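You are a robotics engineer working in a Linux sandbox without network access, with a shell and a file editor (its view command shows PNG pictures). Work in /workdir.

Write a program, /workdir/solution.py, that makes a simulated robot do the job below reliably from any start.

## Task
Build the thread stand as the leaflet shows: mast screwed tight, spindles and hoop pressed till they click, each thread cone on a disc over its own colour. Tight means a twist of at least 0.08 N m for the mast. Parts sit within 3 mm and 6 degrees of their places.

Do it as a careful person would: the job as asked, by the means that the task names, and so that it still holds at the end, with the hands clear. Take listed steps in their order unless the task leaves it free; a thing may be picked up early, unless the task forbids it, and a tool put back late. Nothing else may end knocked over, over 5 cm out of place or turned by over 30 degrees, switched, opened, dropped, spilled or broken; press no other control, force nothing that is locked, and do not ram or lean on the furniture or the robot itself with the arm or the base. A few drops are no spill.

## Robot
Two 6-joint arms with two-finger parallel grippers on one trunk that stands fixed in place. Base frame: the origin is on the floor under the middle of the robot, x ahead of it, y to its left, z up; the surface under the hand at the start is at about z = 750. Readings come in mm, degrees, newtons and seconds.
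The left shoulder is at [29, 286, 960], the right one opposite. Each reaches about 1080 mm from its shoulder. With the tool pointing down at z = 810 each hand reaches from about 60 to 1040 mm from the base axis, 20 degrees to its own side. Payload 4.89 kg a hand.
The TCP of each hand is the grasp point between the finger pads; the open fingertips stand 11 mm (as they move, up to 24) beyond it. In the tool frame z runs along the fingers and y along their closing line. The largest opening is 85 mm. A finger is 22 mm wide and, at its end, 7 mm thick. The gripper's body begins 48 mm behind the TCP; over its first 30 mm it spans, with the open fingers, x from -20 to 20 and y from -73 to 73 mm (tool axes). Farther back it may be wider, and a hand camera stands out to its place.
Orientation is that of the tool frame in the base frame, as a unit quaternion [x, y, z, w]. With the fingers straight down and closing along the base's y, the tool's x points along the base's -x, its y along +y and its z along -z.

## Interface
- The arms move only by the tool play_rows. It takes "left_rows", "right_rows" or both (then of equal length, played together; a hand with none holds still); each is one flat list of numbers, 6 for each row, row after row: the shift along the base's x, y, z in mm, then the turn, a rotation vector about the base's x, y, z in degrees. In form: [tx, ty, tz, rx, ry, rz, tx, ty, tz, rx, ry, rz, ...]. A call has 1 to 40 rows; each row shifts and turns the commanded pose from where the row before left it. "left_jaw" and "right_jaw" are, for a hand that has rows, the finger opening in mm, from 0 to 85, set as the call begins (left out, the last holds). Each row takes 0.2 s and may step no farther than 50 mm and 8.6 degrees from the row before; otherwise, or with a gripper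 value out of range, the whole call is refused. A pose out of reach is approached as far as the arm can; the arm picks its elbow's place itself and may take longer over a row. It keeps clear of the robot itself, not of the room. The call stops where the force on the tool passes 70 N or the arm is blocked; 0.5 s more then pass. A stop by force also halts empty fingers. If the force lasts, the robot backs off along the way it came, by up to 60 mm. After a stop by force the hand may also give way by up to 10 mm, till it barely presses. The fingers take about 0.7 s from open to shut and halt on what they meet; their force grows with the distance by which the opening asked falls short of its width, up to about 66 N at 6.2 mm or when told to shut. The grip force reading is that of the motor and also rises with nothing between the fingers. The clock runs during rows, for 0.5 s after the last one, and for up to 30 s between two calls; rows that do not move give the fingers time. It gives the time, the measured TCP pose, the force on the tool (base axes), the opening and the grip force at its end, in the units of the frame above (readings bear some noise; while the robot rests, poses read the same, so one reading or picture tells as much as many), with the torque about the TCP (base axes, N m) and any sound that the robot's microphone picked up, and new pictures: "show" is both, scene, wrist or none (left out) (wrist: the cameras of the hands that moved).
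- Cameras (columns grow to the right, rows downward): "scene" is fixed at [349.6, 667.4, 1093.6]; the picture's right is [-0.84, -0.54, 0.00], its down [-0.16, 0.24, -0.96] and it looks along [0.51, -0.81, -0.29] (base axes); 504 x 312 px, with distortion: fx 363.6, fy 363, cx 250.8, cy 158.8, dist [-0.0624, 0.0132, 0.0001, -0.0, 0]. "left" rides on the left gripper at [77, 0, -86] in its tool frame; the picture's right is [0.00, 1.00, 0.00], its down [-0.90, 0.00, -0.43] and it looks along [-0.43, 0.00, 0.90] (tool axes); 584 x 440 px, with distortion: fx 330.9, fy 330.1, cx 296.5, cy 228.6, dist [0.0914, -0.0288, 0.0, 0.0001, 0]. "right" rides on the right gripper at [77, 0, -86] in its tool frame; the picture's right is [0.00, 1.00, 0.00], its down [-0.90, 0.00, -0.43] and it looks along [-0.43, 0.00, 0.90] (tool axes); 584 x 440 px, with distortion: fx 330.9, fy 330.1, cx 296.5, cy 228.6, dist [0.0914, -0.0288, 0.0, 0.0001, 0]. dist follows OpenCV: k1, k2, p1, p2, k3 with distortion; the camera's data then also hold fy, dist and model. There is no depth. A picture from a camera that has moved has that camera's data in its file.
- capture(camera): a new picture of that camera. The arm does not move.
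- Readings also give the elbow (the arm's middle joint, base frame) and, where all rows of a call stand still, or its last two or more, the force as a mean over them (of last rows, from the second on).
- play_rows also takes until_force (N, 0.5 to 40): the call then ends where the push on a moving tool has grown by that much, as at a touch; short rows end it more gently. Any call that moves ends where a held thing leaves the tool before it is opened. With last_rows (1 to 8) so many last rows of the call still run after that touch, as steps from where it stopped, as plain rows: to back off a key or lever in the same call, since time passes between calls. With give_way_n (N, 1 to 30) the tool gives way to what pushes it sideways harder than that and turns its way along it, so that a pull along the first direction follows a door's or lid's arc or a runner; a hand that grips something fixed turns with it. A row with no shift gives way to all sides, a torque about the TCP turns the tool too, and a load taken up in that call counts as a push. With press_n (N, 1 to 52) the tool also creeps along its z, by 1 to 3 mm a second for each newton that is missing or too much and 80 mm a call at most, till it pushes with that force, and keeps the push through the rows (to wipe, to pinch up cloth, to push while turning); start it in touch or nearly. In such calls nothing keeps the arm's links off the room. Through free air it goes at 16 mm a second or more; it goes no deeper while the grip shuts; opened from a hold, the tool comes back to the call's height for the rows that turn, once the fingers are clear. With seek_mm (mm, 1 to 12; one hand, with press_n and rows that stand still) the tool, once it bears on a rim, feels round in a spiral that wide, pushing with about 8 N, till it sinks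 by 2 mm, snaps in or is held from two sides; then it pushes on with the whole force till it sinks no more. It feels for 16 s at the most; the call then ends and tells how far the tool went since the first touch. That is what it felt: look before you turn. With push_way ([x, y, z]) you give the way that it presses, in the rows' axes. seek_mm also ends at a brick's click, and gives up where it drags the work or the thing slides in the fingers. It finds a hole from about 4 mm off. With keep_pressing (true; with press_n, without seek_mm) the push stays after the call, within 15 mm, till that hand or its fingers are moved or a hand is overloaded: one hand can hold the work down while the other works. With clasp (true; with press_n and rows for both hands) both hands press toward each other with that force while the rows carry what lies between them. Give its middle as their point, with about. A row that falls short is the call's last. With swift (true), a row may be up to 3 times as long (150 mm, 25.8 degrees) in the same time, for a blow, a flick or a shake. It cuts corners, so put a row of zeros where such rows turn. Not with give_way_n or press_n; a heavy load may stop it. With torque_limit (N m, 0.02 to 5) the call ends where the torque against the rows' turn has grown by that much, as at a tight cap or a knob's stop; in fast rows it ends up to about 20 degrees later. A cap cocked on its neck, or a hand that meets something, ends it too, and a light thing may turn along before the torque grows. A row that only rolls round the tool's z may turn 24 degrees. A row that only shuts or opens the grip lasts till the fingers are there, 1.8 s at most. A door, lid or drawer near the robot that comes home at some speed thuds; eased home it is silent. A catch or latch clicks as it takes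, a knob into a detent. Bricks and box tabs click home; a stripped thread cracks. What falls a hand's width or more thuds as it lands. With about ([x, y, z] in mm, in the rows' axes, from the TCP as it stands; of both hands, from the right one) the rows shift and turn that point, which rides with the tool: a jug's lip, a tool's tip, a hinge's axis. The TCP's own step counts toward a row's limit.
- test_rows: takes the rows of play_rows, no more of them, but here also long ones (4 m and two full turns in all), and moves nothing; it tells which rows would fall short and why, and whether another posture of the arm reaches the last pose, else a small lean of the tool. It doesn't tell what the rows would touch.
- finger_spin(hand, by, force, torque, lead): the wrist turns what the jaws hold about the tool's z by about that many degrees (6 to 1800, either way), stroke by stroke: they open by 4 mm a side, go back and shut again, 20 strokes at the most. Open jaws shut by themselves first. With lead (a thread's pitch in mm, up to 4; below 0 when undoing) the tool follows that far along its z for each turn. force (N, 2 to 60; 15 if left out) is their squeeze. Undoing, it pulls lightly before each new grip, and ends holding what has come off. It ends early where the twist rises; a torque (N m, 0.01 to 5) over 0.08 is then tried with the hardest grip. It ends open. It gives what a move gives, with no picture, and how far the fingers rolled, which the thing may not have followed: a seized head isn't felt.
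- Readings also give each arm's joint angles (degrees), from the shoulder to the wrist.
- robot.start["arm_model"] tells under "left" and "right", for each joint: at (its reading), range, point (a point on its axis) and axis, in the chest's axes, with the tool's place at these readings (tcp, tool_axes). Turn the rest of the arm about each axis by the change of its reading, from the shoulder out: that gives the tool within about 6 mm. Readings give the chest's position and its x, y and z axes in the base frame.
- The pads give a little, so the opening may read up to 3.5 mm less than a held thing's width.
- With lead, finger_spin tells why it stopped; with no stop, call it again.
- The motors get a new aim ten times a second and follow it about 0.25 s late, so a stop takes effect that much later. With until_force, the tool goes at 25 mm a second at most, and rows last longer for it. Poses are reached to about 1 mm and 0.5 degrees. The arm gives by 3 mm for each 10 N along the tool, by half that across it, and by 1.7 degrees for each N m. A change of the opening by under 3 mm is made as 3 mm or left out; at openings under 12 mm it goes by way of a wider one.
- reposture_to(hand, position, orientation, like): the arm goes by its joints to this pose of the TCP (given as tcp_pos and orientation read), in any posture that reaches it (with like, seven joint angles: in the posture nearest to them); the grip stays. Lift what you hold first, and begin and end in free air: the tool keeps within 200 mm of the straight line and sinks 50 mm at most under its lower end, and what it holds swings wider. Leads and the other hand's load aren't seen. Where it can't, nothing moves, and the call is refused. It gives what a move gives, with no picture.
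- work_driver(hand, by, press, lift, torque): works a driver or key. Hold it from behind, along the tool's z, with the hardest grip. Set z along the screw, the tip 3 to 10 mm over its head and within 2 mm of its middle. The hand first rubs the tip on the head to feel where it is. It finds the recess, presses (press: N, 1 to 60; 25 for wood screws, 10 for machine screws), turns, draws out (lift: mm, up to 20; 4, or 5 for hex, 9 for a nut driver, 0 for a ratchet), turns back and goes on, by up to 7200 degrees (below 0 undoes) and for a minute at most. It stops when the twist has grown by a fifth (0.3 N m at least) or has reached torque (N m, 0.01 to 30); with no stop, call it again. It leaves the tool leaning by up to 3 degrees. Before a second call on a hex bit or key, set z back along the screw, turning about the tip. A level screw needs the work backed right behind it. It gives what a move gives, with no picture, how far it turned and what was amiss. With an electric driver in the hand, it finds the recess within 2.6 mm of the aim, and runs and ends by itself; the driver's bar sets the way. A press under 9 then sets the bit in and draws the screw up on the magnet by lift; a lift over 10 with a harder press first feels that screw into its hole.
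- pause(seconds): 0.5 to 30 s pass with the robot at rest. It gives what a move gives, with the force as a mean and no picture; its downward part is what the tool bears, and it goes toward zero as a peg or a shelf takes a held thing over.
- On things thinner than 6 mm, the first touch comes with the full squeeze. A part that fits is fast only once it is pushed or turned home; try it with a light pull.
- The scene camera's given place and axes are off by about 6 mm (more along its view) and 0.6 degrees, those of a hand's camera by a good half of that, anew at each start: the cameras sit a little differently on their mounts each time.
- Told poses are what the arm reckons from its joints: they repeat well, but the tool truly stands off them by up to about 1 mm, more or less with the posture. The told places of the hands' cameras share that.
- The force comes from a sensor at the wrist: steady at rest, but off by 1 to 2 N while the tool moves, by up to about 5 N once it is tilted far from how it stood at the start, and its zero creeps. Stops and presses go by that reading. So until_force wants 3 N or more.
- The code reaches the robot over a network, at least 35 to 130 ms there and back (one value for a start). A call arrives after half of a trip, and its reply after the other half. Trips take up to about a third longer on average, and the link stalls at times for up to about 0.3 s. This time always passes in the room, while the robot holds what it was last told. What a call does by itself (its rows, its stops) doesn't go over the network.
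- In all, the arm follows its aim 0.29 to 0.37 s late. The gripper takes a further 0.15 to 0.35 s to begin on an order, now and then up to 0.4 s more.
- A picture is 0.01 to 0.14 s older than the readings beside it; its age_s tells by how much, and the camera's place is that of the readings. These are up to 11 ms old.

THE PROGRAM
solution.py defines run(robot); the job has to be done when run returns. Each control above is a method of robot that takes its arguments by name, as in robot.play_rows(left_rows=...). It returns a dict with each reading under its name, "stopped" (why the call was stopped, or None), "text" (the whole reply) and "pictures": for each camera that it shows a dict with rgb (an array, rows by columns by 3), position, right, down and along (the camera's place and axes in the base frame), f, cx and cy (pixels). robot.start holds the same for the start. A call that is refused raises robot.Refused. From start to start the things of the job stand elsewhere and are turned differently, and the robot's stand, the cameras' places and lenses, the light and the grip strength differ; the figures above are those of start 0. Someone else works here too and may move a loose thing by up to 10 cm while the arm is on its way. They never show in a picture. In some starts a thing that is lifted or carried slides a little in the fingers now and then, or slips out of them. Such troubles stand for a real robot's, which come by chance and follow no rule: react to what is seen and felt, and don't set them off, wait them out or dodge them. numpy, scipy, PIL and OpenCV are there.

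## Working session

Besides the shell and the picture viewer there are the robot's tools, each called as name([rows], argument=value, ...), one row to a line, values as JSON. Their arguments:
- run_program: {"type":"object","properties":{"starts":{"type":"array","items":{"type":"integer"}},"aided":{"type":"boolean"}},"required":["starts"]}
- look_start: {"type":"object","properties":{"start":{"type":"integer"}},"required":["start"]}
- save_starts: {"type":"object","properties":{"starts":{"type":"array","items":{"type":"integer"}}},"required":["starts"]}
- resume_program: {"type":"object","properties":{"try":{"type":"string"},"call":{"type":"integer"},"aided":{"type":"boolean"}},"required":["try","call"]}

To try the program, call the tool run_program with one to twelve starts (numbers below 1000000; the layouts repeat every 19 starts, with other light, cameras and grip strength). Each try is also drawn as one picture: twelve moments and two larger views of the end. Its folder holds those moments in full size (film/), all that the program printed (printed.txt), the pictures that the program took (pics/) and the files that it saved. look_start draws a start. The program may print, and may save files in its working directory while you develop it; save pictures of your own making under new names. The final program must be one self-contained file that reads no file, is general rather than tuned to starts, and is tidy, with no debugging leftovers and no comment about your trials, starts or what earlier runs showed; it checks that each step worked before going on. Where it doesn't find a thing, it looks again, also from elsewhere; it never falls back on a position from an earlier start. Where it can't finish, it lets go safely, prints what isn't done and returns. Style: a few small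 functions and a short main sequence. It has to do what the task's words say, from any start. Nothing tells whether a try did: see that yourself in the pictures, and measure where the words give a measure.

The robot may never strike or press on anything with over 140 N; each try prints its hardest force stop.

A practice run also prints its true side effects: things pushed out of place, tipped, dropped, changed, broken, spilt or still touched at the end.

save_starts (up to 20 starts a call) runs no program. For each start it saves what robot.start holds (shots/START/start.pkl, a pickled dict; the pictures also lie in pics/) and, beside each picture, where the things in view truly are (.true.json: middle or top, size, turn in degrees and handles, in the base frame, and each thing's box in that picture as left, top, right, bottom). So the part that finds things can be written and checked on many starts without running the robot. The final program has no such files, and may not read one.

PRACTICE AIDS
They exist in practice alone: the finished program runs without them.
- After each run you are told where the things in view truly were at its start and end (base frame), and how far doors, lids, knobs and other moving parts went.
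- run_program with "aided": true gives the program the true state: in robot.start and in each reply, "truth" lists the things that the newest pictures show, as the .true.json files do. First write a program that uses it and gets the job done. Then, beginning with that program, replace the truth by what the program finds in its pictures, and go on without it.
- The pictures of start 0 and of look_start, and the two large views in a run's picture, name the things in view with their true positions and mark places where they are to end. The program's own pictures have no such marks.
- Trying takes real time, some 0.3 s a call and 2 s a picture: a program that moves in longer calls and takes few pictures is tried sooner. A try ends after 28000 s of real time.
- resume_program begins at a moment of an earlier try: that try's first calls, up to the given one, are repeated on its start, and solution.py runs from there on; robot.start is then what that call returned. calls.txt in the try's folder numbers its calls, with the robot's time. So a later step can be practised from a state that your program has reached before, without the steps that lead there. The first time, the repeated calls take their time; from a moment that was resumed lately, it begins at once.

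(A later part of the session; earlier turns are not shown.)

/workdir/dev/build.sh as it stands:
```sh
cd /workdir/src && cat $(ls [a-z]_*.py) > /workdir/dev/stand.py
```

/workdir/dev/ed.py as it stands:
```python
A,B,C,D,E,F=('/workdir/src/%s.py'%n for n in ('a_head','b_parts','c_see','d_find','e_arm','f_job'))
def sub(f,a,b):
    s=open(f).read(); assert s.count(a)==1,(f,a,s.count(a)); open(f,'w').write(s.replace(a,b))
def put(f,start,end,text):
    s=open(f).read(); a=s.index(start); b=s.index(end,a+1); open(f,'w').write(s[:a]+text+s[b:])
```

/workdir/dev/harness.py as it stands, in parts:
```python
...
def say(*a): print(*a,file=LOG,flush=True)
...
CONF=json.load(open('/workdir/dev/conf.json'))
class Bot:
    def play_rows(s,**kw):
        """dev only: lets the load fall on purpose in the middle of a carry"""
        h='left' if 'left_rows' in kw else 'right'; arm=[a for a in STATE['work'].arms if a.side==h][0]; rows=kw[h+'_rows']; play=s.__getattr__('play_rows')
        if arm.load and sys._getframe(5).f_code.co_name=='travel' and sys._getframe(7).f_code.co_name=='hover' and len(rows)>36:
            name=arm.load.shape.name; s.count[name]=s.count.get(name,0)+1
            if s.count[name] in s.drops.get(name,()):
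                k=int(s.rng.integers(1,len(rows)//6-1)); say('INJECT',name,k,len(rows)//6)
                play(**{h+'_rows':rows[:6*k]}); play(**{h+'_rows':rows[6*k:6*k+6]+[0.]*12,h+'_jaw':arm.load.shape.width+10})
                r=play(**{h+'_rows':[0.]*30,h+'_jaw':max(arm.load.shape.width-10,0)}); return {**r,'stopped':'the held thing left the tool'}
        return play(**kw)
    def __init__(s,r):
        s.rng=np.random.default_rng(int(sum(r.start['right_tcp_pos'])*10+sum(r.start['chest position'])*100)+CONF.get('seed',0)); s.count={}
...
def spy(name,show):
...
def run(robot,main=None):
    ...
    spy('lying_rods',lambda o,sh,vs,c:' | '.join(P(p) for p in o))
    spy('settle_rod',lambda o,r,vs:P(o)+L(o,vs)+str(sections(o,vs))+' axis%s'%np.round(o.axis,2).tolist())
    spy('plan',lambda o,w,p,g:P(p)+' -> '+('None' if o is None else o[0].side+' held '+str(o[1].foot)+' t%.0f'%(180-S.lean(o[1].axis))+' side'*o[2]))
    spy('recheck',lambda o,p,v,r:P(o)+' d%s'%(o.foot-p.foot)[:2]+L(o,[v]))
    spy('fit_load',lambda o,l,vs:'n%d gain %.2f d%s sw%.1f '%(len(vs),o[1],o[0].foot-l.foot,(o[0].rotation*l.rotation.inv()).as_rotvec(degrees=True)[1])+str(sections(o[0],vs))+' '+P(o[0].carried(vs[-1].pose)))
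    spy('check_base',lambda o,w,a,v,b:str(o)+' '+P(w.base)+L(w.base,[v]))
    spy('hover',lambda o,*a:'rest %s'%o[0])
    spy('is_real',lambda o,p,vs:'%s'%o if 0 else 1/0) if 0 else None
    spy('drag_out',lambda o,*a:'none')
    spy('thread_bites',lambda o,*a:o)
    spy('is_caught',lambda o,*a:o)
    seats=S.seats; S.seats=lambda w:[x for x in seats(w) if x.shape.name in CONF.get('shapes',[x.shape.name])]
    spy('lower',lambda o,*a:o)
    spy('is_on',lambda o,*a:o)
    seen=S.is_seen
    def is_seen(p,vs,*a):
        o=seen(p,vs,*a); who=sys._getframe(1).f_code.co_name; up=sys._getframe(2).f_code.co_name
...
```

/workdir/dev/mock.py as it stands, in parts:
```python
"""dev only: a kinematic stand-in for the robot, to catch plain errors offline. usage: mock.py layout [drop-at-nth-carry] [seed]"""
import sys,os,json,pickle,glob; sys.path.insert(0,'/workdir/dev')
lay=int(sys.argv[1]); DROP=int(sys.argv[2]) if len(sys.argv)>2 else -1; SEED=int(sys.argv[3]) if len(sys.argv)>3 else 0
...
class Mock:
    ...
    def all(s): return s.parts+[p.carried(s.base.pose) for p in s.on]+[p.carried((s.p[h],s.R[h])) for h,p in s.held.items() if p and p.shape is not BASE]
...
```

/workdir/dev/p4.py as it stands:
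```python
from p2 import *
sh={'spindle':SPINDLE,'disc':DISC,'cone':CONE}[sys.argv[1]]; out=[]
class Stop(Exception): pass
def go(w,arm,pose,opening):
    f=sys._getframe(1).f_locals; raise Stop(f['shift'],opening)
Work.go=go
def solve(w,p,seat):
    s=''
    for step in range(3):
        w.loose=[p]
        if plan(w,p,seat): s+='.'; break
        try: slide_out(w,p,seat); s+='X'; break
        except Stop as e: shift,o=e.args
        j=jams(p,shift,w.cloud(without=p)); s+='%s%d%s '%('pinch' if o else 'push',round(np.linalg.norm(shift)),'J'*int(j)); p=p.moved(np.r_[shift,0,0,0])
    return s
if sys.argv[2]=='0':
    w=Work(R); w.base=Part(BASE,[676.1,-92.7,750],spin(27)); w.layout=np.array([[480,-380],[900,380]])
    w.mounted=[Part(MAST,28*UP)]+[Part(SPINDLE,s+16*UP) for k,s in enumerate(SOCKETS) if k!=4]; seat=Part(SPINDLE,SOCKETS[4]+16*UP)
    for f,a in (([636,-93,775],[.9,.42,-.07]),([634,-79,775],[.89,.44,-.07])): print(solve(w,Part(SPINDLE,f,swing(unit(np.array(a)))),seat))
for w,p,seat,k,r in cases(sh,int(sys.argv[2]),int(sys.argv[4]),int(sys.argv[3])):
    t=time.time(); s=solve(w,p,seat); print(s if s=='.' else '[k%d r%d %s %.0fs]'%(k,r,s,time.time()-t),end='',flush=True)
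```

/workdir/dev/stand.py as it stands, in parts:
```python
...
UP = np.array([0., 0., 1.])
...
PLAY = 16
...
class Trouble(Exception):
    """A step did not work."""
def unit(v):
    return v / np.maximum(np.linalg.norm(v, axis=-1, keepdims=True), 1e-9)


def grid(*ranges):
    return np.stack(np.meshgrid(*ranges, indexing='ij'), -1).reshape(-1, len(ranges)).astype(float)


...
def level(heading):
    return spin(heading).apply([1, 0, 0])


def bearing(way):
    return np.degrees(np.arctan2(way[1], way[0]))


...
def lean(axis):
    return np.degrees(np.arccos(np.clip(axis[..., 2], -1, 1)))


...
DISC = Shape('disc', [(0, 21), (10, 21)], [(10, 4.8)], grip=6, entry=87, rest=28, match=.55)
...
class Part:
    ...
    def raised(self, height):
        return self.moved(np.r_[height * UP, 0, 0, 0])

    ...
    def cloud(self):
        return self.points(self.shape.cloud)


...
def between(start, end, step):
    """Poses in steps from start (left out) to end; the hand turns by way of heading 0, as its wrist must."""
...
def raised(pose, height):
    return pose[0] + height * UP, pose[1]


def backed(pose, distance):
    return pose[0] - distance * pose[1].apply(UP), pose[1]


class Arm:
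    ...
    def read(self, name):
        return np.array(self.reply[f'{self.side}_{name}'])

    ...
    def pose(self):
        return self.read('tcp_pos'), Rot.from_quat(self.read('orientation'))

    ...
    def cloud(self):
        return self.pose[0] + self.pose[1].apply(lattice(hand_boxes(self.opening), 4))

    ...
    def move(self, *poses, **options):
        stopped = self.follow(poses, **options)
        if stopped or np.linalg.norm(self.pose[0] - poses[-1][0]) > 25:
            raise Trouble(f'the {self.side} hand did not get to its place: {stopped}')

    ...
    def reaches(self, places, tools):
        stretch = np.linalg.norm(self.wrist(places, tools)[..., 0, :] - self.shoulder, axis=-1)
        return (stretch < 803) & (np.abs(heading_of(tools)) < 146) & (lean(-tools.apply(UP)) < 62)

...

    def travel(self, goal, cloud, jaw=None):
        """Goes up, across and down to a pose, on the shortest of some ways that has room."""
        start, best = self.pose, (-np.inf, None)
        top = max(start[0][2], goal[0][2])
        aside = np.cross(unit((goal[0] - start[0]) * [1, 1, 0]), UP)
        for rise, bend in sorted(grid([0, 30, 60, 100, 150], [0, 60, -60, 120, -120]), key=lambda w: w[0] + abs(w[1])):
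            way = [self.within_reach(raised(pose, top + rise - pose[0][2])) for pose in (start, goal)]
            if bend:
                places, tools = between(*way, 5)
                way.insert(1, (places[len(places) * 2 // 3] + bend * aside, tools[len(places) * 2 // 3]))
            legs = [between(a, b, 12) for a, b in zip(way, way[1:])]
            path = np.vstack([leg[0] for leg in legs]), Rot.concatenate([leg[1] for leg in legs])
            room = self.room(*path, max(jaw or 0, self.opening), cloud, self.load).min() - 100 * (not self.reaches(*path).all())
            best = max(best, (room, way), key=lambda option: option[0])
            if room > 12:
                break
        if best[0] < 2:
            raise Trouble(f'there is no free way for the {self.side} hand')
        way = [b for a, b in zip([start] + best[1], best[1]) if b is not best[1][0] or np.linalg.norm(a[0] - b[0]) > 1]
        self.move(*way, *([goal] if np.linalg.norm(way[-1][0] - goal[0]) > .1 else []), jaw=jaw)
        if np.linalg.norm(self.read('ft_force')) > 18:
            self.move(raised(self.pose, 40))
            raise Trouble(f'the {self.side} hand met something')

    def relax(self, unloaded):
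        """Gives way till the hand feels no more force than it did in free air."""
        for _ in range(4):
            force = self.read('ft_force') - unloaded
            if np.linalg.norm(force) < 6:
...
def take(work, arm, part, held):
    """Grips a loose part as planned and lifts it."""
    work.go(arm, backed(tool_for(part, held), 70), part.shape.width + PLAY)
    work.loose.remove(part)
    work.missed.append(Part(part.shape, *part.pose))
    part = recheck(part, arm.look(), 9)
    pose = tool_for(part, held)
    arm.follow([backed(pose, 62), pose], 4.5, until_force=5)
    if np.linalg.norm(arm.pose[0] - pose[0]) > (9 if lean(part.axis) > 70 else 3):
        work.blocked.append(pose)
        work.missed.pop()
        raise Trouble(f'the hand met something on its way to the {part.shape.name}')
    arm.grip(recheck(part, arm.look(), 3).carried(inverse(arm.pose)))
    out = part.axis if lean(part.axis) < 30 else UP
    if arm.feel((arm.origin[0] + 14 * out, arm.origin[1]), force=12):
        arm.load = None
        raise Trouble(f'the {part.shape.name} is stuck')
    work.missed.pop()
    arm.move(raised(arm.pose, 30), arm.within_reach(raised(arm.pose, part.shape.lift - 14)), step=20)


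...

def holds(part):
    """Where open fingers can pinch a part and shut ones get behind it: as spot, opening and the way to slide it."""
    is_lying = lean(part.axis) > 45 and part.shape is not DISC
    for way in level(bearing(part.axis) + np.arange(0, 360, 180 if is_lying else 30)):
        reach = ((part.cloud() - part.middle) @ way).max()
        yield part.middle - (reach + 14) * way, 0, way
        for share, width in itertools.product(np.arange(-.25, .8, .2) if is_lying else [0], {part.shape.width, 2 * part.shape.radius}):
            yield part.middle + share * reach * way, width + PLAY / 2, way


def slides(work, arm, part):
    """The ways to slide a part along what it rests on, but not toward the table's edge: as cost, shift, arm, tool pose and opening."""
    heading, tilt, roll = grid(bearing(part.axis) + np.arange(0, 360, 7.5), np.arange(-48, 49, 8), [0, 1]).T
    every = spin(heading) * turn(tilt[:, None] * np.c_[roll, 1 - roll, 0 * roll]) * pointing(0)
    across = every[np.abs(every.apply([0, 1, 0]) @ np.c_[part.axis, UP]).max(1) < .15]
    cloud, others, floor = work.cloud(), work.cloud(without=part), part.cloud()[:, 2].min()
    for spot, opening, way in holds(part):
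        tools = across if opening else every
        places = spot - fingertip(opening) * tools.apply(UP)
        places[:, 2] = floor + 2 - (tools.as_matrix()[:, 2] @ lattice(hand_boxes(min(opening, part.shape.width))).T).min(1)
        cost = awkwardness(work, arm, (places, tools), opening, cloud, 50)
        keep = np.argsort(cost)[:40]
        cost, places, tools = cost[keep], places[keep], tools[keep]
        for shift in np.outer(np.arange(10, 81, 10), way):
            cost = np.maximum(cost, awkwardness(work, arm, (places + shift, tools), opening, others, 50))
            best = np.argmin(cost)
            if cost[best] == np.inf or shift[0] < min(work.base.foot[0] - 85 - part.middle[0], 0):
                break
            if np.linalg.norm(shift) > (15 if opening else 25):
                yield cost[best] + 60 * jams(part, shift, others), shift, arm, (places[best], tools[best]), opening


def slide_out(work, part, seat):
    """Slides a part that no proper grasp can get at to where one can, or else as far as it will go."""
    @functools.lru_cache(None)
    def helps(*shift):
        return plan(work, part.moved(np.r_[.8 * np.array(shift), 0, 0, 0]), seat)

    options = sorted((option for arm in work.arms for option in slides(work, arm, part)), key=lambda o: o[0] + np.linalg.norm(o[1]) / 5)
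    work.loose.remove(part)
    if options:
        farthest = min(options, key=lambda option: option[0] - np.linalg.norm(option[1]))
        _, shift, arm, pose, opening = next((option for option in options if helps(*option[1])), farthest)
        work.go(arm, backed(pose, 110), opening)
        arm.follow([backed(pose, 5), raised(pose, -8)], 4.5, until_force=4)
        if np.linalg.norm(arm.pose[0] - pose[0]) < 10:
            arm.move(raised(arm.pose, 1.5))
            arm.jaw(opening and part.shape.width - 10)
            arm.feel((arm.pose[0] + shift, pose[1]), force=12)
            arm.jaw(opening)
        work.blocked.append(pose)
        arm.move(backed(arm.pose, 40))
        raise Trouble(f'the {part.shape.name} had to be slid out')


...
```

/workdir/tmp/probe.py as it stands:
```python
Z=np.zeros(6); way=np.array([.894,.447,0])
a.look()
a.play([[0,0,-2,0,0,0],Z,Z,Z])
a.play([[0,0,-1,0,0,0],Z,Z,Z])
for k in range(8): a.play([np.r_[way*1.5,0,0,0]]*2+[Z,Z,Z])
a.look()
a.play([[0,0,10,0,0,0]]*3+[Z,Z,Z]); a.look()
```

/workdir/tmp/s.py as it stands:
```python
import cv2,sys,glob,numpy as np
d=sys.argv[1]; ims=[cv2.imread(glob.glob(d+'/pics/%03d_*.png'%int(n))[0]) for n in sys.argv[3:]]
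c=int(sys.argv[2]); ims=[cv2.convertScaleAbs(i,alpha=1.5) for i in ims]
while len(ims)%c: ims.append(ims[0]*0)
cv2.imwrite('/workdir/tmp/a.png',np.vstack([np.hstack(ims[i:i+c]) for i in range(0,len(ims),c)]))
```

```bash
cd /workdir; cat > tmp/e.py <<'E'
import sys; sys.path.insert(0,'/workdir/dev')
from ed import *
put(E,"    def travel(","        if np.linalg.norm(self.read('ft_force')) > 18:",'''    def travel(self, goal, cloud, jaw=None):
        """Goes up, across and down to a pose, on the shortest of some ways that has room; by feel where it is tight."""
        def room(*way):
            legs = [between(a, b, 12) for a, b in zip(way, way[1:])]
            path = np.vstack([leg[0] for leg in legs]), Rot.concatenate([leg[1] for leg in legs])
            return self.room(*path, max(jaw or 0, self.opening), cloud, self.load).min() - 100 * (not self.reaches(*path).all())

        def over(pose, height):
            rise = height - pose[0][2]
            straight, slanted = map(self.within_reach, (raised(pose, rise), backed(pose, -rise / pose[1].apply(UP)[2])))
            return slanted if room(pose, straight) < 1 < room(pose, slanted) else straight

        start, best = self.pose, (-np.inf, None)
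        aside = np.cross(unit((goal[0] - start[0]) * [1, 1, 0]), UP)
        for rise, bend in sorted(grid([0, 30, 60, 100, 150], [0, 60, -60, 120, -120]), key=lambda w: w[0] + abs(w[1])):
            way = [over(pose, max(start[0][2], goal[0][2]) + rise) for pose in (start, goal)]
            if bend:
                places, tools = between(*way, 5)
                way.insert(1, (places[len(places) * 2 // 3] + bend * aside, tools[len(places) * 2 // 3]))
            best = max(best, (room(*way), way), key=lambda option: option[0])
            if best[0] > 12:
                break
        if best[0] < 2:
            raise Trouble(f'there is no free way for the {self.side} hand')
        up, *across = best[1]
        way = [up] * bool(np.linalg.norm(up[0] - start[0]) > 1) + across + [goal] * bool(np.linalg.norm(across[-1][0] - goal[0]) > .1)
        self.move(*way, jaw=jaw, **({'until_force': 10} if room(start, *way) < 1 else {}))
''')
put(F,"def holds(","def slides(",'''def holds(part):
    """Where shut fingers can get behind a part and open ones pinch it: as spot, opening and the way to slide it."""
    is_lying = lean(part.axis) > 45 and part.shape is not DISC
    for way in level(bearing(part.axis) + np.arange(0, 360, 90 if is_lying else 30)):
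        reach = ((part.cloud() - part.middle) @ way).max()
        for gap in (9, 15):
            yield part.middle - (reach + gap) * way, 0, way
        shares = np.arange(-.25, .8, .2) if abs(way @ part.axis) > .5 else [0]
        for share, width in itertools.product(shares, {part.shape.width, 2 * part.shape.radius}):
            yield part.middle + share * reach * way, width + PLAY / 2, way


''')
sub(F,"farthest = min(options, key=lambda option: option[0] - np.linalg.norm(option[1]))","farthest = min(options, key=lambda option: option[0] - 3 * np.linalg.norm(part.middle + option[1] - work.base.middle))")
sub(F,"or else as far as it will go.","or else as far off the base as it will go.")
sub(F,"""        work.go(arm, backed(pose, 110), opening)
        arm.follow""","""        work.blocked.append(pose)
        work.go(arm, backed(pose, 110), opening)
        arm.follow""")
sub(F,"""        work.blocked.append(pose)
        arm.move(backed(arm.pose, 40))""","""        arm.move(backed(arm.pose, 60))""")
E
dev/py tmp/e.py; sh dev/build.sh; sed -i "s/a in (\(.*\)): print(solve/a in (\1,([649,-87.6,775],[.87,.49,-.07]),([651,-90.5,775],[.65,.75,-.07])): print(solve/" dev/p4.py; echo '{}' > dev/conf.json; (timeout 400 dev/py dev/mock.py 3 > tmp/m.txt 2>&1 &); dev/py dev/p4.py spindle 0 80 2; sleep 45; cat tmp/m.txt | tail; grep -c "until_force=10" tmp/m3_-1_0/log.txt
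```

```text
push40J pinch50J .
push50 pinch30 .
push40 push30J pinch30 
pinch50 .
t725 The stand is built.
layout 3 -1 0 parts 20 mounted 20 OK sim 732 tight 24
0
```

```bash
cd /workdir; echo '{"main":"resumed","shapes":["mast","spindle"],"limit":2100}' > dev/conf.json
```

```text
(no output)
```

resume_program(try="024_start1020", call=413, aided=true)

```text
start 1020: the program ran to its end; ended at 1941 s after 204 calls; force stops 0; side effects: none; picture: runs/034_start1020/film.png
truly, at the start (base frame, mm): thread stand base middle [835.0, -102.0, 768.0], turned -91.0 degrees; cone disc middle [644.0, 207.0, 763.0], turned -173.0 degrees; purple thread cone middle [877.0, 150.0, 792.0], turned -90.0 degrees; cone disc middle [650.0, 150.0, 763.0], turned -90.0 degrees; yellow thread cone middle [782.0, 275.0, 789.0], turned -109.0 degrees; cone disc middle [650.0, 82.0, 763.0], turned -90.0 degrees; green thread cone middle [877.0, 82.0, 792.0], turned -90.0 degrees; cone disc middle [722.0, 218.0, 763.0], turned -90.0 degrees; cream thread cone middle [805.0, 82.0, 792.0], turned -90.0 degrees; cone disc middle [722.0, 150.0, 763.0], turned -90.0 degrees; red thread cone middle [877.0, 218.0, 792.0], turned -90.0 degrees; cone disc middle [722.0, 82.0, 763.0], turned -90.0 degrees; blue thread cone middle [805.0, 150.0, 792.0], turned -90.0 degrees; spindle middle [765.0, -250.0, 813.0], turned -90.0 degrees; spindle middle [765.0, -300.0, 813.0], turned -90.0 degrees; spindle middle [765.0, -350.0, 813.0], turned -90.0 degrees
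truly, at the end (base frame, mm): thread stand base middle [675.0, -95.0, 768.0], turned -93.0 degrees; cone disc middle [644.0, 207.0, 763.0], turned -173.0 degrees; purple thread cone middle [877.0, 150.0, 792.0], turned -90.0 degrees; cone disc middle [650.0, 150.0, 763.0], turned -90.0 degrees; yellow thread cone middle [782.0, 275.0, 789.0], turned -109.0 degrees; cone disc middle [650.0, 82.0, 763.0], turned -90.0 degrees; green thread cone middle [877.0, 82.0, 792.0], turned -90.0 degrees; cone disc middle [722.0, 218.0, 763.0], turned -90.0 degrees; cream thread cone middle [805.0, 82.0, 792.0], turned -90.0 degrees; cone disc middle [722.0, 150.0, 763.0], turned -90.0 degrees; red thread cone middle [877.0, 218.0, 792.0], turned -90.0 degrees; cone disc middle [722.0, 82.0, 763.0], turned -90.0 degrees; blue thread cone middle [805.0, 150.0, 792.0], turned -90.0 degrees; spindle middle [679.0, -31.0, 817.0], turned -54.0 degrees; spindle middle [729.0, -130.0, 817.0], turned -113.0 degrees; spindle middle [732.0, -66.0, 817.0], turned 166.0 degrees
t1396 Trouble: the spindle had to be slid out.
t1445 Trouble: there is no spindle to be had.
t1521 Trouble: there is no spindle to be had.
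t1597 Trouble: there is no spindle to be had.
t1673 Trouble: there is no spindle to be had.
t1750 Trouble: there is no spindle to be had.
t1827 Trouble: there is no spindle to be had.
t1903 Trouble: there is no spindle to be had.
```

```bash
cd /workdir; dev/keep 034 >/dev/null; grep "^settle_rod\|^plan.*right\|^plan.*left\|^lower\|^PRINT" runs/034_start1020/log.txt | cut -c1-150 | head -24; grep -B5 "slid out" runs/034_start1020/log.txt | grep -A1 "until_force=12\|jaw=0" | grep -B1 "until_force=12" | cut -c1-140
```

```text
settle_rod spindle[635.9 -92.8 775.3] l94 h-0 err[  3.1 -40.4 -45.2] m0.50[0.29, 0.07, 0.58] axis[0.9, 0.42, -0.07] (7.5s)
PRINT Trouble: the spindle had to be slid out.
settle_rod spindle[647.7 -87.5 775.5] l94 h-0 err[-38.1  -0.1 -45.1] m0.48[0.22, 0.26, 0.49] axis[0.91, 0.42, -0.07] (7.4s)
PRINT Trouble: there is no spindle to be had.
settle_rod spindle[647.7 -87.4 775.4] l94 h-0 err[ 14.8 -35.0 -45.4] m0.48[0.26, 0.1, 0.49] axis[0.9, 0.42, -0.07] (7.5s)
PRINT Trouble: there is no spindle to be had.
settle_rod spindle[647.6 -87.4 775.6] l94 h-0 err[ 14.7 -35.1 -45.3] m0.48[0.26, 0.1, 0.52] axis[0.9, 0.42, -0.08] (7.3s)
PRINT Trouble: there is no spindle to be had.
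settle_rod spindle[647.8 -87.5 775.4] l94 h-0 err[-38.0  -0.1 -45.3] m0.50[0.28, 0.29, 0.5] axis[0.9, 0.42, -0.07] (7.8s)
PRINT Trouble: there is no spindle to be had.
settle_rod spindle[647.6 -87.5 775.6] l94 h0 err[ 14.7 -35.1 -45.4] m0.48[0.25, 0.13, 0.51] axis[0.9, 0.42, -0.08] (7.6s)
PRINT Trouble: there is no spindle to be had.
settle_rod spindle[647.7 -87.6 775.5] l94 h0 err[ 14.7 -35.1 -45.4] m0.48[0.25, 0.11, 0.5] axis[0.9, 0.42, -0.08] (7.5s)
PRINT Trouble: there is no spindle to be had.
settle_rod spindle[647.6 -87.6 775.6] l94 h0 err[ 14.7 -35.0 -45.2] m0.48[0.25, 0.13, 0.5] axis[0.9, 0.42, -0.07] (7.7s)
PRINT Trouble: there is no spindle to be had.
  #72 t1390 r play rows=6 jaw=0.0 [ 603.6 -100.9  785.7] h-88 l48 F [ 0.7 -1.1  0.2] Mz 0.18 w 0.0 24.9 
  #73 t1392 r play until_force=12 rows=9 [625.9 -88.6 785.5] h-88 l48 F [-2.7 -1.0  0.6] Mz 0.21 w 0.0 25.9 ["stopped in row 9 (right hand):
```

```bash
cd /workdir; cat > tmp/e.py <<'E'
import sys; sys.path.insert(0,'/workdir/dev')
from ed import *
sub(F,"""        for gap in (9, 15):
            yield part.middle - (reach + gap) * way, 0, way
""","""        for aside in (-8, 0, 8) if is_lying else [0]:
            yield part.middle - (reach + 13) * way + aside * np.cross(UP, way), 0, way
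""")
E
dev/py tmp/e.py; sh dev/build.sh; sed -i "s/a in (\(.*\)): print(solve/a in (\1,([647.7,-87.5,775],[.9,.42,-.07])): print(solve/" dev/p4.py; (timeout 400 dev/py dev/p4.py spindle 30 60 3 > tmp/p4a.txt 2>&1 &); dev/py dev/p4.py spindle 0 80 2; sleep 200; cat tmp/p4a.txt
```

```text
push50 push40J .
push30 pinch40 .
push50 push50 push40 
pinch50 .
push30J pinch50J .
[k1 r45 push30 . 11s][k4 r36 push50 . 17s][k5 r32 pinch70 . 20s][k1 r32 push80 . 12s].[k2 r49 pinch40 pinch30 . 29s][k0 r41 push30 . 10s][k2 r43 push60J . 11s][k5 r58 pinch40 . 20s][k2 r30 push50 . 15s].[k3 r33 push30J . 16s].[k4 r44 pinch60J . 15s][k1 r37 push30 . 11s].[k3 r31 pinch20J . 12s][k2 r22 push40 pinch20 . 26s][k3 r49 push40 pinch20 . 28s].[k5 r53 push30J . 15s].[k0 r43 push30 . 8s][k1 r28 push40 . 9s][k4 r28 push70J pinch20J . 32s][k4 r58 pinch30 . 15s][k1 r40 pinch20 . 10s][k4 r54 pinch20 . 15s][k2 r29 push40 . 11s]
```

```bash
cd /workdir; python3 - <<'E'
s=open('dev/harness.py').read()
s=s.replace("""k=int(s.rng.integers(1,len(rows)//6-1)); say(""","""k=int(s.rng.integers(1,len(rows)//6-1))
                if s.rng.uniform()<CONF.get('late',0):
                    R=np.reshape(rows,(-1,6))[:,:3]; d=np.hypot(*(arm.pose[0]+np.cumsum(R,0)-STATE['work'].base.foot)[:,:2].T); ks=np.flatnonzero((d<85)&(np.hypot(*R[:,:2].T)>1))
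                    if len(ks): k=max(int(s.rng.choice(ks)),1)
                say(""")
s=s.replace("spy('drag_out',lambda o,*a:'none')","spy('slide_out',lambda o,*a:'none')")
open('dev/harness.py','w').write(s)
E
echo '{"shapes":["mast","spindle"],"drop":{"spindle":[3,7]},"late":1,"limit":2200,"seed":3}' > dev/conf.json
```

```text
(no output)
```

run_program(starts=[150,153,157,161,164,168], aided=true)

```text
start 150: the program ran to its end; ended at 1132 s after 313 calls; force stops 1, the hardest at 80 N; side effects: none; picture: runs/035_start150/film.png
truly, at the start (base frame, mm): thread stand base middle [772.0, -83.0, 768.0], turned -89.0 degrees; cone disc middle [602.0, 224.0, 763.0], turned -91.0 degrees; purple thread cone middle [827.0, 150.0, 792.0], turned -91.0 degrees; cone disc middle [601.0, 156.0, 763.0], turned -91.0 degrees; yellow thread cone middle [757.0, 220.0, 792.0], turned -91.0 degrees; cone disc middle [599.0, 88.0, 763.0], turned -91.0 degrees; green thread cone middle [826.0, 83.0, 792.0], turned -91.0 degrees; cone disc middle [683.0, 215.0, 763.0], turned 3.0 degrees; cream thread cone middle [754.0, 84.0, 792.0], turned -91.0 degrees; cone disc middle [672.0, 154.0, 763.0], turned -91.0 degrees; red thread cone middle [858.0, 217.0, 792.0], turned 52.0 degrees; cone disc middle [664.0, 78.0, 763.0], turned 44.0 degrees; blue thread cone middle [755.0, 152.0, 792.0], turned -91.0 degrees; spindle middle [712.0, -243.0, 813.0], turned -88.0 degrees; spindle middle [714.0, -293.0, 813.0], turned -88.0 degrees; spindle middle [717.0, -343.0, 813.0], turned -88.0 degrees
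truly, at the end (base frame, mm): thread stand base middle [712.0, 10.0, 771.0], turned -119.0 degrees; cone disc middle [622.0, 275.0, 763.0], turned -93.0 degrees; purple thread cone middle [845.0, 196.0, 792.0], turned -93.0 degrees; cone disc middle [619.0, 207.0, 763.0], turned -93.0 degrees; yellow thread cone middle [777.0, 267.0, 792.0], turned -93.0 degrees; cone disc middle [615.0, 140.0, 763.0], turned -93.0 degrees; green thread cone middle [842.0, 128.0, 792.0], turned -93.0 degrees; cone disc middle [703.0, 264.0, 763.0], turned 2.0 degrees; cream thread cone middle [770.0, 132.0, 792.0], turned -93.0 degrees; cone disc middle [690.0, 204.0, 763.0], turned -93.0 degrees; red thread cone middle [878.0, 261.0, 792.0], turned 51.0 degrees; cone disc middle [680.0, 127.0, 763.0], turned 43.0 degrees; blue thread cone middle [773.0, 199.0, 792.0], turned -93.0 degrees; spindle middle [745.0, -46.0, 818.0], turned -56.0 degrees; spindle middle [726.0, 19.0, 774.0], turned -132.0 degrees; spindle middle [716.0, -343.0, 813.0], turned -88.0 degrees
t467 Trouble: the spindle slipped out of the fingers.
t530 Trouble: the right hand did not get to its place: stopped in row 30 (right hand): the force on the tool passed its limit at 80 N (the readings are from after the stop); the commanded pose is now the measured one.
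t629 Trouble: the spindle had to be slid out.
t759 Trouble: the spindle slipped out of the fingers.
t875 Trouble: the spindle had to be slid out.
t939 Trouble: the spindle is not where it was.
t1050 Trouble: the spindle had to be slid out.
t1122 Trouble: the hand met something on its way to the spindle.
t1122 Not mounted: spindle, spindle, spindle, spindle, spindle.

start 153: the program ran to its end; ended at 1388 s after 449 calls; force stops 0; side effects: none; picture: runs/035_start153/film.png
truly, at the start (base frame, mm): thread stand base middle [718.0, 33.0, 768.0], turned -91.0 degrees; cone disc middle [547.0, 325.0, 763.0], turned -90.0 degrees; purple thread cone middle [756.0, 258.0, 792.0], turned 3.0 degrees; cone disc middle [546.0, 257.0, 763.0], turned -90.0 degrees; yellow thread cone middle [689.0, 343.0, 792.0], turned -72.0 degrees; cone disc middle [546.0, 189.0, 763.0], turned -90.0 degrees; green thread cone middle [773.0, 188.0, 792.0], turned -90.0 degrees; cone disc middle [619.0, 325.0, 763.0], turned -90.0 degrees; cream thread cone middle [701.0, 189.0, 792.0], turned -90.0 degrees; cone disc middle [618.0, 257.0, 763.0], turned -90.0 degrees; red thread cone middle [774.0, 324.0, 792.0], turned -90.0 degrees; cone disc middle [618.0, 189.0, 763.0], turned -90.0 degrees; blue thread cone middle [682.0, 277.0, 792.0], turned -113.0 degrees; spindle middle [661.0, -150.0, 813.0], turned -90.0 degrees; spindle middle [661.0, -200.0, 813.0], turned -90.0 degrees; spindle middle [661.0, -250.0, 813.0], turned -90.0 degrees
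truly, at the end (base frame, mm): thread stand base middle [718.0, 33.0, 768.0], turned -91.0 degrees; cone disc middle [547.0, 325.0, 763.0], turned -90.0 degrees; purple thread cone middle [756.0, 258.0, 792.0], turned 3.0 degrees; cone disc middle [546.0, 257.0, 763.0], turned -90.0 degrees; yellow thread cone middle [689.0, 343.0, 792.0], turned -72.0 degrees; cone disc middle [546.0, 189.0, 763.0], turned -90.0 degrees; green thread cone middle [773.0, 188.0, 792.0], turned -90.0 degrees; cone disc middle [619.0, 325.0, 763.0], turned -90.0 degrees; cream thread cone middle [701.0, 189.0, 792.0], turned -90.0 degrees; cone disc middle [618.0, 257.0, 763.0], turned -90.0 degrees; red thread cone middle [774.0, 324.0, 792.0], turned -90.0 degrees; cone disc middle [618.0, 189.0, 763.0], turned -90.0 degrees; blue thread cone middle [682.0, 277.0, 792.0], turned -113.0 degrees; spindle middle [719.0, 97.0, 817.0], turned -179.0 degrees; spindle middle [774.0, 64.0, 817.0], turned -62.0 degrees; spindle middle [772.0, 0.0, 817.0], turned -29.0 degrees
t406 Trouble: the spindle slipped out of the fingers.
t427 Trouble: the spindle is not on its seat.
t993 Trouble: the spindle slipped out of the fingers.
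t1126 Trouble: the spindle slipped out of the fingers.
t1147 Trouble: the spindle is not on its seat.
t1213 Trouble: the fingers did not get hold of the spindle.
t1378 The stand is built.

start 157: the program ran to its end; ended at 1320 s after 383 calls; force stops 0; side effects: none; picture: runs/035_start157/film.png
truly, at the start (base frame, mm): thread stand base middle [725.0, -41.0, 768.0], turned -4.0 degrees; cone disc middle [628.0, 311.0, 760.0], turned -24.0 degrees; purple thread cone middle [877.0, 200.0, 792.0], turned -90.0 degrees; cone disc middle [650.0, 200.0, 763.0], turned -90.0 degrees; yellow thread cone middle [788.0, 290.0, 792.0], turned 162.0 degrees; cone disc middle [650.0, 132.0, 763.0], turned -90.0 degrees; green thread cone middle [877.0, 132.0, 792.0], turned -90.0 degrees; cone disc middle [722.0, 268.0, 763.0], turned -90.0 degrees; cream thread cone middle [805.0, 132.0, 792.0], turned -90.0 degrees; cone disc middle [722.0, 200.0, 763.0], turned -90.0 degrees; red thread cone middle [877.0, 268.0, 792.0], turned -90.0 degrees; cone disc middle [722.0, 132.0, 763.0], turned -90.0 degrees; blue thread cone middle [805.0, 200.0, 792.0], turned -90.0 degrees; spindle middle [765.0, -200.0, 813.0], turned -90.0 degrees; spindle middle [765.0, -250.0, 813.0], turned -90.0 degrees; spindle middle [765.0, -300.0, 813.0], turned -90.0 degrees
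truly, at the end (base frame, mm): thread stand base middle [717.0, -45.0, 768.0], turned -1.0 degrees; cone disc middle [628.0, 320.0, 760.0], turned -24.0 degrees; purple thread cone middle [875.0, 202.0, 792.0], turned -92.0 degrees; cone disc middle [648.0, 207.0, 763.0], turned -91.0 degrees; yellow thread cone middle [788.0, 294.0, 792.0], turned 161.0 degrees; cone disc middle [646.0, 139.0, 763.0], turned -91.0 degrees; green thread cone middle [873.0, 134.0, 792.0], turned -91.0 degrees; cone disc middle [722.0, 274.0, 763.0], turned -91.0 degrees; cream thread cone middle [801.0, 136.0, 792.0], turned -91.0 degrees; cone disc middle [720.0, 205.0, 763.0], turned -91.0 degrees; red thread cone middle [876.0, 270.0, 792.0], turned -92.0 degrees; cone disc middle [718.0, 137.0, 763.0], turned -91.0 degrees; blue thread cone middle [803.0, 204.0, 792.0], turned -91.0 degrees; spindle middle [781.0, -46.0, 817.0], turned 0.0 degrees; spindle middle [750.0, 10.0, 817.0], turned -111.0 degrees; spindle middle [702.0, -7.0, 771.0], turned -65.0 degrees
t476 Trouble: the right hand did not get to its place: the held thing left the tool.
t493 Trouble: the spindle slipped out of the fingers.
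t508 Trouble: the spindle is not on its seat.
t585 Trouble: the spindle slipped out of the fingers.
t703 Trouble: the spindle had to be slid out.
t817 Trouble: the spindle has slid in the fingers.
t832 Trouble: the spindle slipped out of the fingers.
t1090 Trouble: the spindle had to be slid out.
t1206 Trouble: the spindle had to be slid out.
t1311 Trouble: the spindle had to be slid out.
t1311 Not mounted: spindle, spindle, spindle, spindle.

start 161: the program ran to its end; ended at 2204 s after 688 calls; force stops 0; side effects: none; picture: runs/035_start161/film.png
truly, at the start (base frame, mm): thread stand base middle [866.0, 20.0, 768.0], turned -91.0 degrees; cone disc middle [700.0, 318.0, 763.0], turned -90.0 degrees; purple thread cone middle [927.0, 250.0, 792.0], turned -90.0 degrees; cone disc middle [700.0, 250.0, 763.0], turned -90.0 degrees; yellow thread cone middle [855.0, 318.0, 792.0], turned -90.0 degrees; cone disc middle [700.0, 182.0, 763.0], turned -90.0 degrees; green thread cone middle [942.0, 184.0, 792.0], turned -99.0 degrees; cone disc middle [772.0, 318.0, 763.0], turned -90.0 degrees; cream thread cone middle [855.0, 182.0, 792.0], turned -90.0 degrees; cone disc middle [772.0, 250.0, 763.0], turned -90.0 degrees; red thread cone middle [919.0, 349.0, 792.0], turned 5.0 degrees; cone disc middle [772.0, 182.0, 763.0], turned -90.0 degrees; blue thread cone middle [836.0, 249.0, 792.0], turned -159.0 degrees; spindle middle [815.0, -150.0, 813.0], turned -90.0 degrees; spindle middle [815.0, -200.0, 813.0], turned -90.0 degrees; spindle middle [815.0, -250.0, 813.0], turned -90.0 degrees
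truly, at the end (base frame, mm): thread stand base middle [734.0, 15.0, 768.0], turned -87.0 degrees; cone disc middle [700.0, 318.0, 763.0], turned -90.0 degrees; purple thread cone middle [927.0, 250.0, 792.0], turned -90.0 degrees; cone disc middle [700.0, 250.0, 763.0], turned -90.0 degrees; yellow thread cone middle [855.0, 318.0, 792.0], turned -90.0 degrees; cone disc middle [700.0, 182.0, 763.0], turned -90.0 degrees; green thread cone middle [942.0, 184.0, 792.0], turned -99.0 degrees; cone disc middle [772.0, 318.0, 763.0], turned -90.0 degrees; cream thread cone middle [855.0, 182.0, 792.0], turned -90.0 degrees; cone disc middle [772.0, 250.0, 763.0], turned -90.0 degrees; red thread cone middle [919.0, 349.0, 792.0], turned 5.0 degrees; cone disc middle [772.0, 182.0, 763.0], turned -90.0 degrees; blue thread cone middle [836.0, 249.0, 792.0], turned -159.0 degrees; spindle middle [815.0, -150.0, 813.0], turned -90.0 degrees; spindle middle [791.0, 76.0, 769.0], turned 110.0 degrees; spindle middle [815.0, -250.0, 813.0], turned -90.0 degrees
t444 Trouble: the spindle slipped out of the fingers.
t465 Trouble: the spindle is not on its seat.
t729 Trouble: the fingers did not get hold of the spindle.
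t1240 Trouble: the spindle has slid in the fingers.
t1347 Trouble: the spindle slipped out of the fingers.
t1420 Trouble: the fingers did not get hold of the spindle.
^^^^
  File "/workdir/dev/harness.py", line 31, in play_rows
    return play(**kw)
  File "/workdir/dev/harness.py", line 40, in call
    if r['clock']>CONF.get('limit',3000): raise RuntimeError('cut off')
                                          ^^^^^^^^^^^^^^^^^^^^^^^^^^^^^
RuntimeError: cut off

start 164: the program ran to its end; ended at 2202 s after 720 calls; force stops 0; side effects: spindle5 on the floor; picture: runs/035_start164/film.png
truly, at the start (base frame, mm): thread stand base middle [631.0, 12.0, 768.0], turned -81.0 degrees; cone disc middle [555.0, 362.0, 763.0], turned -7.0 degrees; purple thread cone middle [774.0, 263.0, 792.0], turned -91.0 degrees; cone disc middle [547.0, 269.0, 763.0], turned -91.0 degrees; yellow thread cone middle [704.0, 333.0, 792.0], turned -91.0 degrees; cone disc middle [545.0, 201.0, 763.0], turned -91.0 degrees; green thread cone middle [802.0, 190.0, 792.0], turned 9.0 degrees; cone disc middle [621.0, 335.0, 763.0], turned -91.0 degrees; cream thread cone middle [700.0, 197.0, 792.0], turned -91.0 degrees; cone disc middle [619.0, 267.0, 763.0], turned -91.0 degrees; red thread cone middle [776.0, 331.0, 792.0], turned -91.0 degrees; cone disc middle [617.0, 199.0, 763.0], turned -91.0 degrees; blue thread cone middle [702.0, 265.0, 792.0], turned -91.0 degrees; spindle middle [665.0, -150.0, 813.0], turned -90.0 degrees; spindle middle [665.0, -200.0, 813.0], turned -90.0 degrees; spindle middle [665.0, -250.0, 813.0], turned -90.0 degrees
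truly, at the end (base frame, mm): thread stand base middle [631.0, 10.0, 768.0], turned -80.0 degrees; cone disc middle [555.0, 362.0, 763.0], turned -7.0 degrees; purple thread cone middle [774.0, 263.0, 792.0], turned -91.0 degrees; cone disc middle [547.0, 269.0, 763.0], turned -91.0 degrees; yellow thread cone middle [704.0, 333.0, 792.0], turned -91.0 degrees; cone disc middle [545.0, 201.0, 763.0], turned -91.0 degrees; green thread cone middle [802.0, 190.0, 792.0], turned 9.0 degrees; cone disc middle [621.0, 335.0, 763.0], turned -91.0 degrees; cream thread cone middle [700.0, 197.0, 792.0], turned -91.0 degrees; cone disc middle [619.0, 267.0, 763.0], turned -91.0 degrees; red thread cone middle [776.0, 331.0, 792.0], turned -91.0 degrees; cone disc middle [617.0, 199.0, 763.0], turned -91.0 degrees; blue thread cone middle [702.0, 265.0, 792.0], turned -91.0 degrees; spindle middle [621.0, 74.0, 817.0], turned 135.0 degrees; spindle middle [691.0, -12.0, 817.0], turned -23.0 degrees; spindle middle [680.0, 51.0, 817.0], turned -101.0 degrees
t506 Trouble: the spindle slipped out of the fingers.
t528 Trouble: the spindle is not on its seat.
t680 Trouble: the spindle slipped out of the fingers.
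t1926 Trouble: the spindle slipped out of the fingers.
t1946 Trouble: the spindle is not on its seat.
^^^^
  File "/workdir/dev/harness.py", line 31, in play_rows
    return play(**kw)
  File "/workdir/dev/harness.py", line 40, in call
    if r['clock']>CONF.get('limit',3000): raise RuntimeError('cut off')
                                          ^^^^^^^^^^^^^^^^^^^^^^^^^^^^^
RuntimeError: cut off

start 168: the program ran to its end; ended at 2215 s after 644 calls; force stops 0; side effects: stand mast on the floor; picture: runs/035_start168/film.png
truly, at the start (base frame, mm): thread stand base middle [879.0, 15.0, 768.0], turned -94.0 degrees; cone disc middle [700.0, 318.0, 763.0], turned -90.0 degrees; purple thread cone middle [927.0, 250.0, 792.0], turned -90.0 degrees; cone disc middle [700.0, 250.0, 763.0], turned -90.0 degrees; yellow thread cone middle [855.0, 318.0, 792.0], turned -90.0 degrees; cone disc middle [700.0, 182.0, 763.0], turned -90.0 degrees; green thread cone middle [935.0, 163.0, 792.0], turned 77.0 degrees; cone disc middle [772.0, 318.0, 763.0], turned -90.0 degrees; cream thread cone middle [855.0, 182.0, 792.0], turned -90.0 degrees; cone disc middle [786.0, 248.0, 763.0], turned -124.0 degrees; red thread cone middle [927.0, 318.0, 792.0], turned -90.0 degrees; cone disc middle [762.0, 174.0, 763.0], turned -88.0 degrees; blue thread cone middle [856.0, 239.0, 792.0], turned -91.0 degrees; spindle middle [805.0, -153.0, 813.0], turned -90.0 degrees; spindle middle [805.0, -203.0, 813.0], turned -90.0 degrees; spindle middle [805.0, -253.0, 813.0], turned -90.0 degrees
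truly, at the end (base frame, mm): thread stand base middle [739.0, 8.0, 768.0], turned -87.0 degrees; cone disc middle [728.0, 373.0, 763.0], turned -101.0 degrees; purple thread cone middle [938.0, 263.0, 792.0], turned -101.0 degrees; cone disc middle [717.0, 301.0, 763.0], turned -104.0 degrees; yellow thread cone middle [880.0, 343.0, 792.0], turned -101.0 degrees; cone disc middle [702.0, 239.0, 763.0], turned -101.0 degrees; cone disc middle [799.0, 359.0, 763.0], turned -101.0 degrees; cream thread cone middle [854.0, 210.0, 792.0], turned -101.0 degrees; cone disc middle [799.0, 288.0, 763.0], turned -135.0 degrees; red thread cone middle [951.0, 330.0, 792.0], turned -101.0 degrees; cone disc middle [762.0, 219.0, 763.0], turned -99.0 degrees; blue thread cone middle [866.0, 265.0, 792.0], turned -102.0 degrees; spindle middle [805.0, -153.0, 813.0], turned -90.0 degrees; spindle middle [805.0, -203.0, 813.0], turned -90.0 degrees; spindle middle [805.0, -253.0, 813.0], turned -90.0 degrees; spindle middle [860.0, -153.0, 813.0], turned -90.0 degrees
t216 Trouble: the mast slipped out of the fingers.
t239 Trouble: the mast is not on its seat.
t784 Trouble: the fingers did not get hold of the mast.
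t948 Trouble: the mast had to be slid out.
t1571 Trouble: there is no mast to be had.
t2167 Trouble: there is no mast to be had.
^^^^
  File "/workdir/dev/harness.py", line 31, in play_rows
    return play(**kw)
  File "/workdir/dev/harness.py", line 40, in call
    if r['clock']>CONF.get('limit',3000): raise RuntimeError('cut off')
                                          ^^^^^^^^^^^^^^^^^^^^^^^^^^^^^
RuntimeError: cut off
```

```bash
cd /workdir; dev/keep 035; ls runs | tail -12; wc -l src/*.py; cat dev/conf.json
```

```text
2.0G	/workdir/keep
029_start1020
030_start1020
031_start1020
032_start1020
033_start1020
034_start1020
035_start150
035_start153
035_start157
035_start161
035_start164
035_start168
   71 src/a_head.py
  140 src/b_parts.py
  139 src/c_see.py
  263 src/d_find.py
  187 src/e_arm.py
  601 src/f_job.py
 1401 total
{"shapes":["mast","spindle"],"drop":{"spindle":[3,7]},"late":1,"limit":2200,"seed":3}
```

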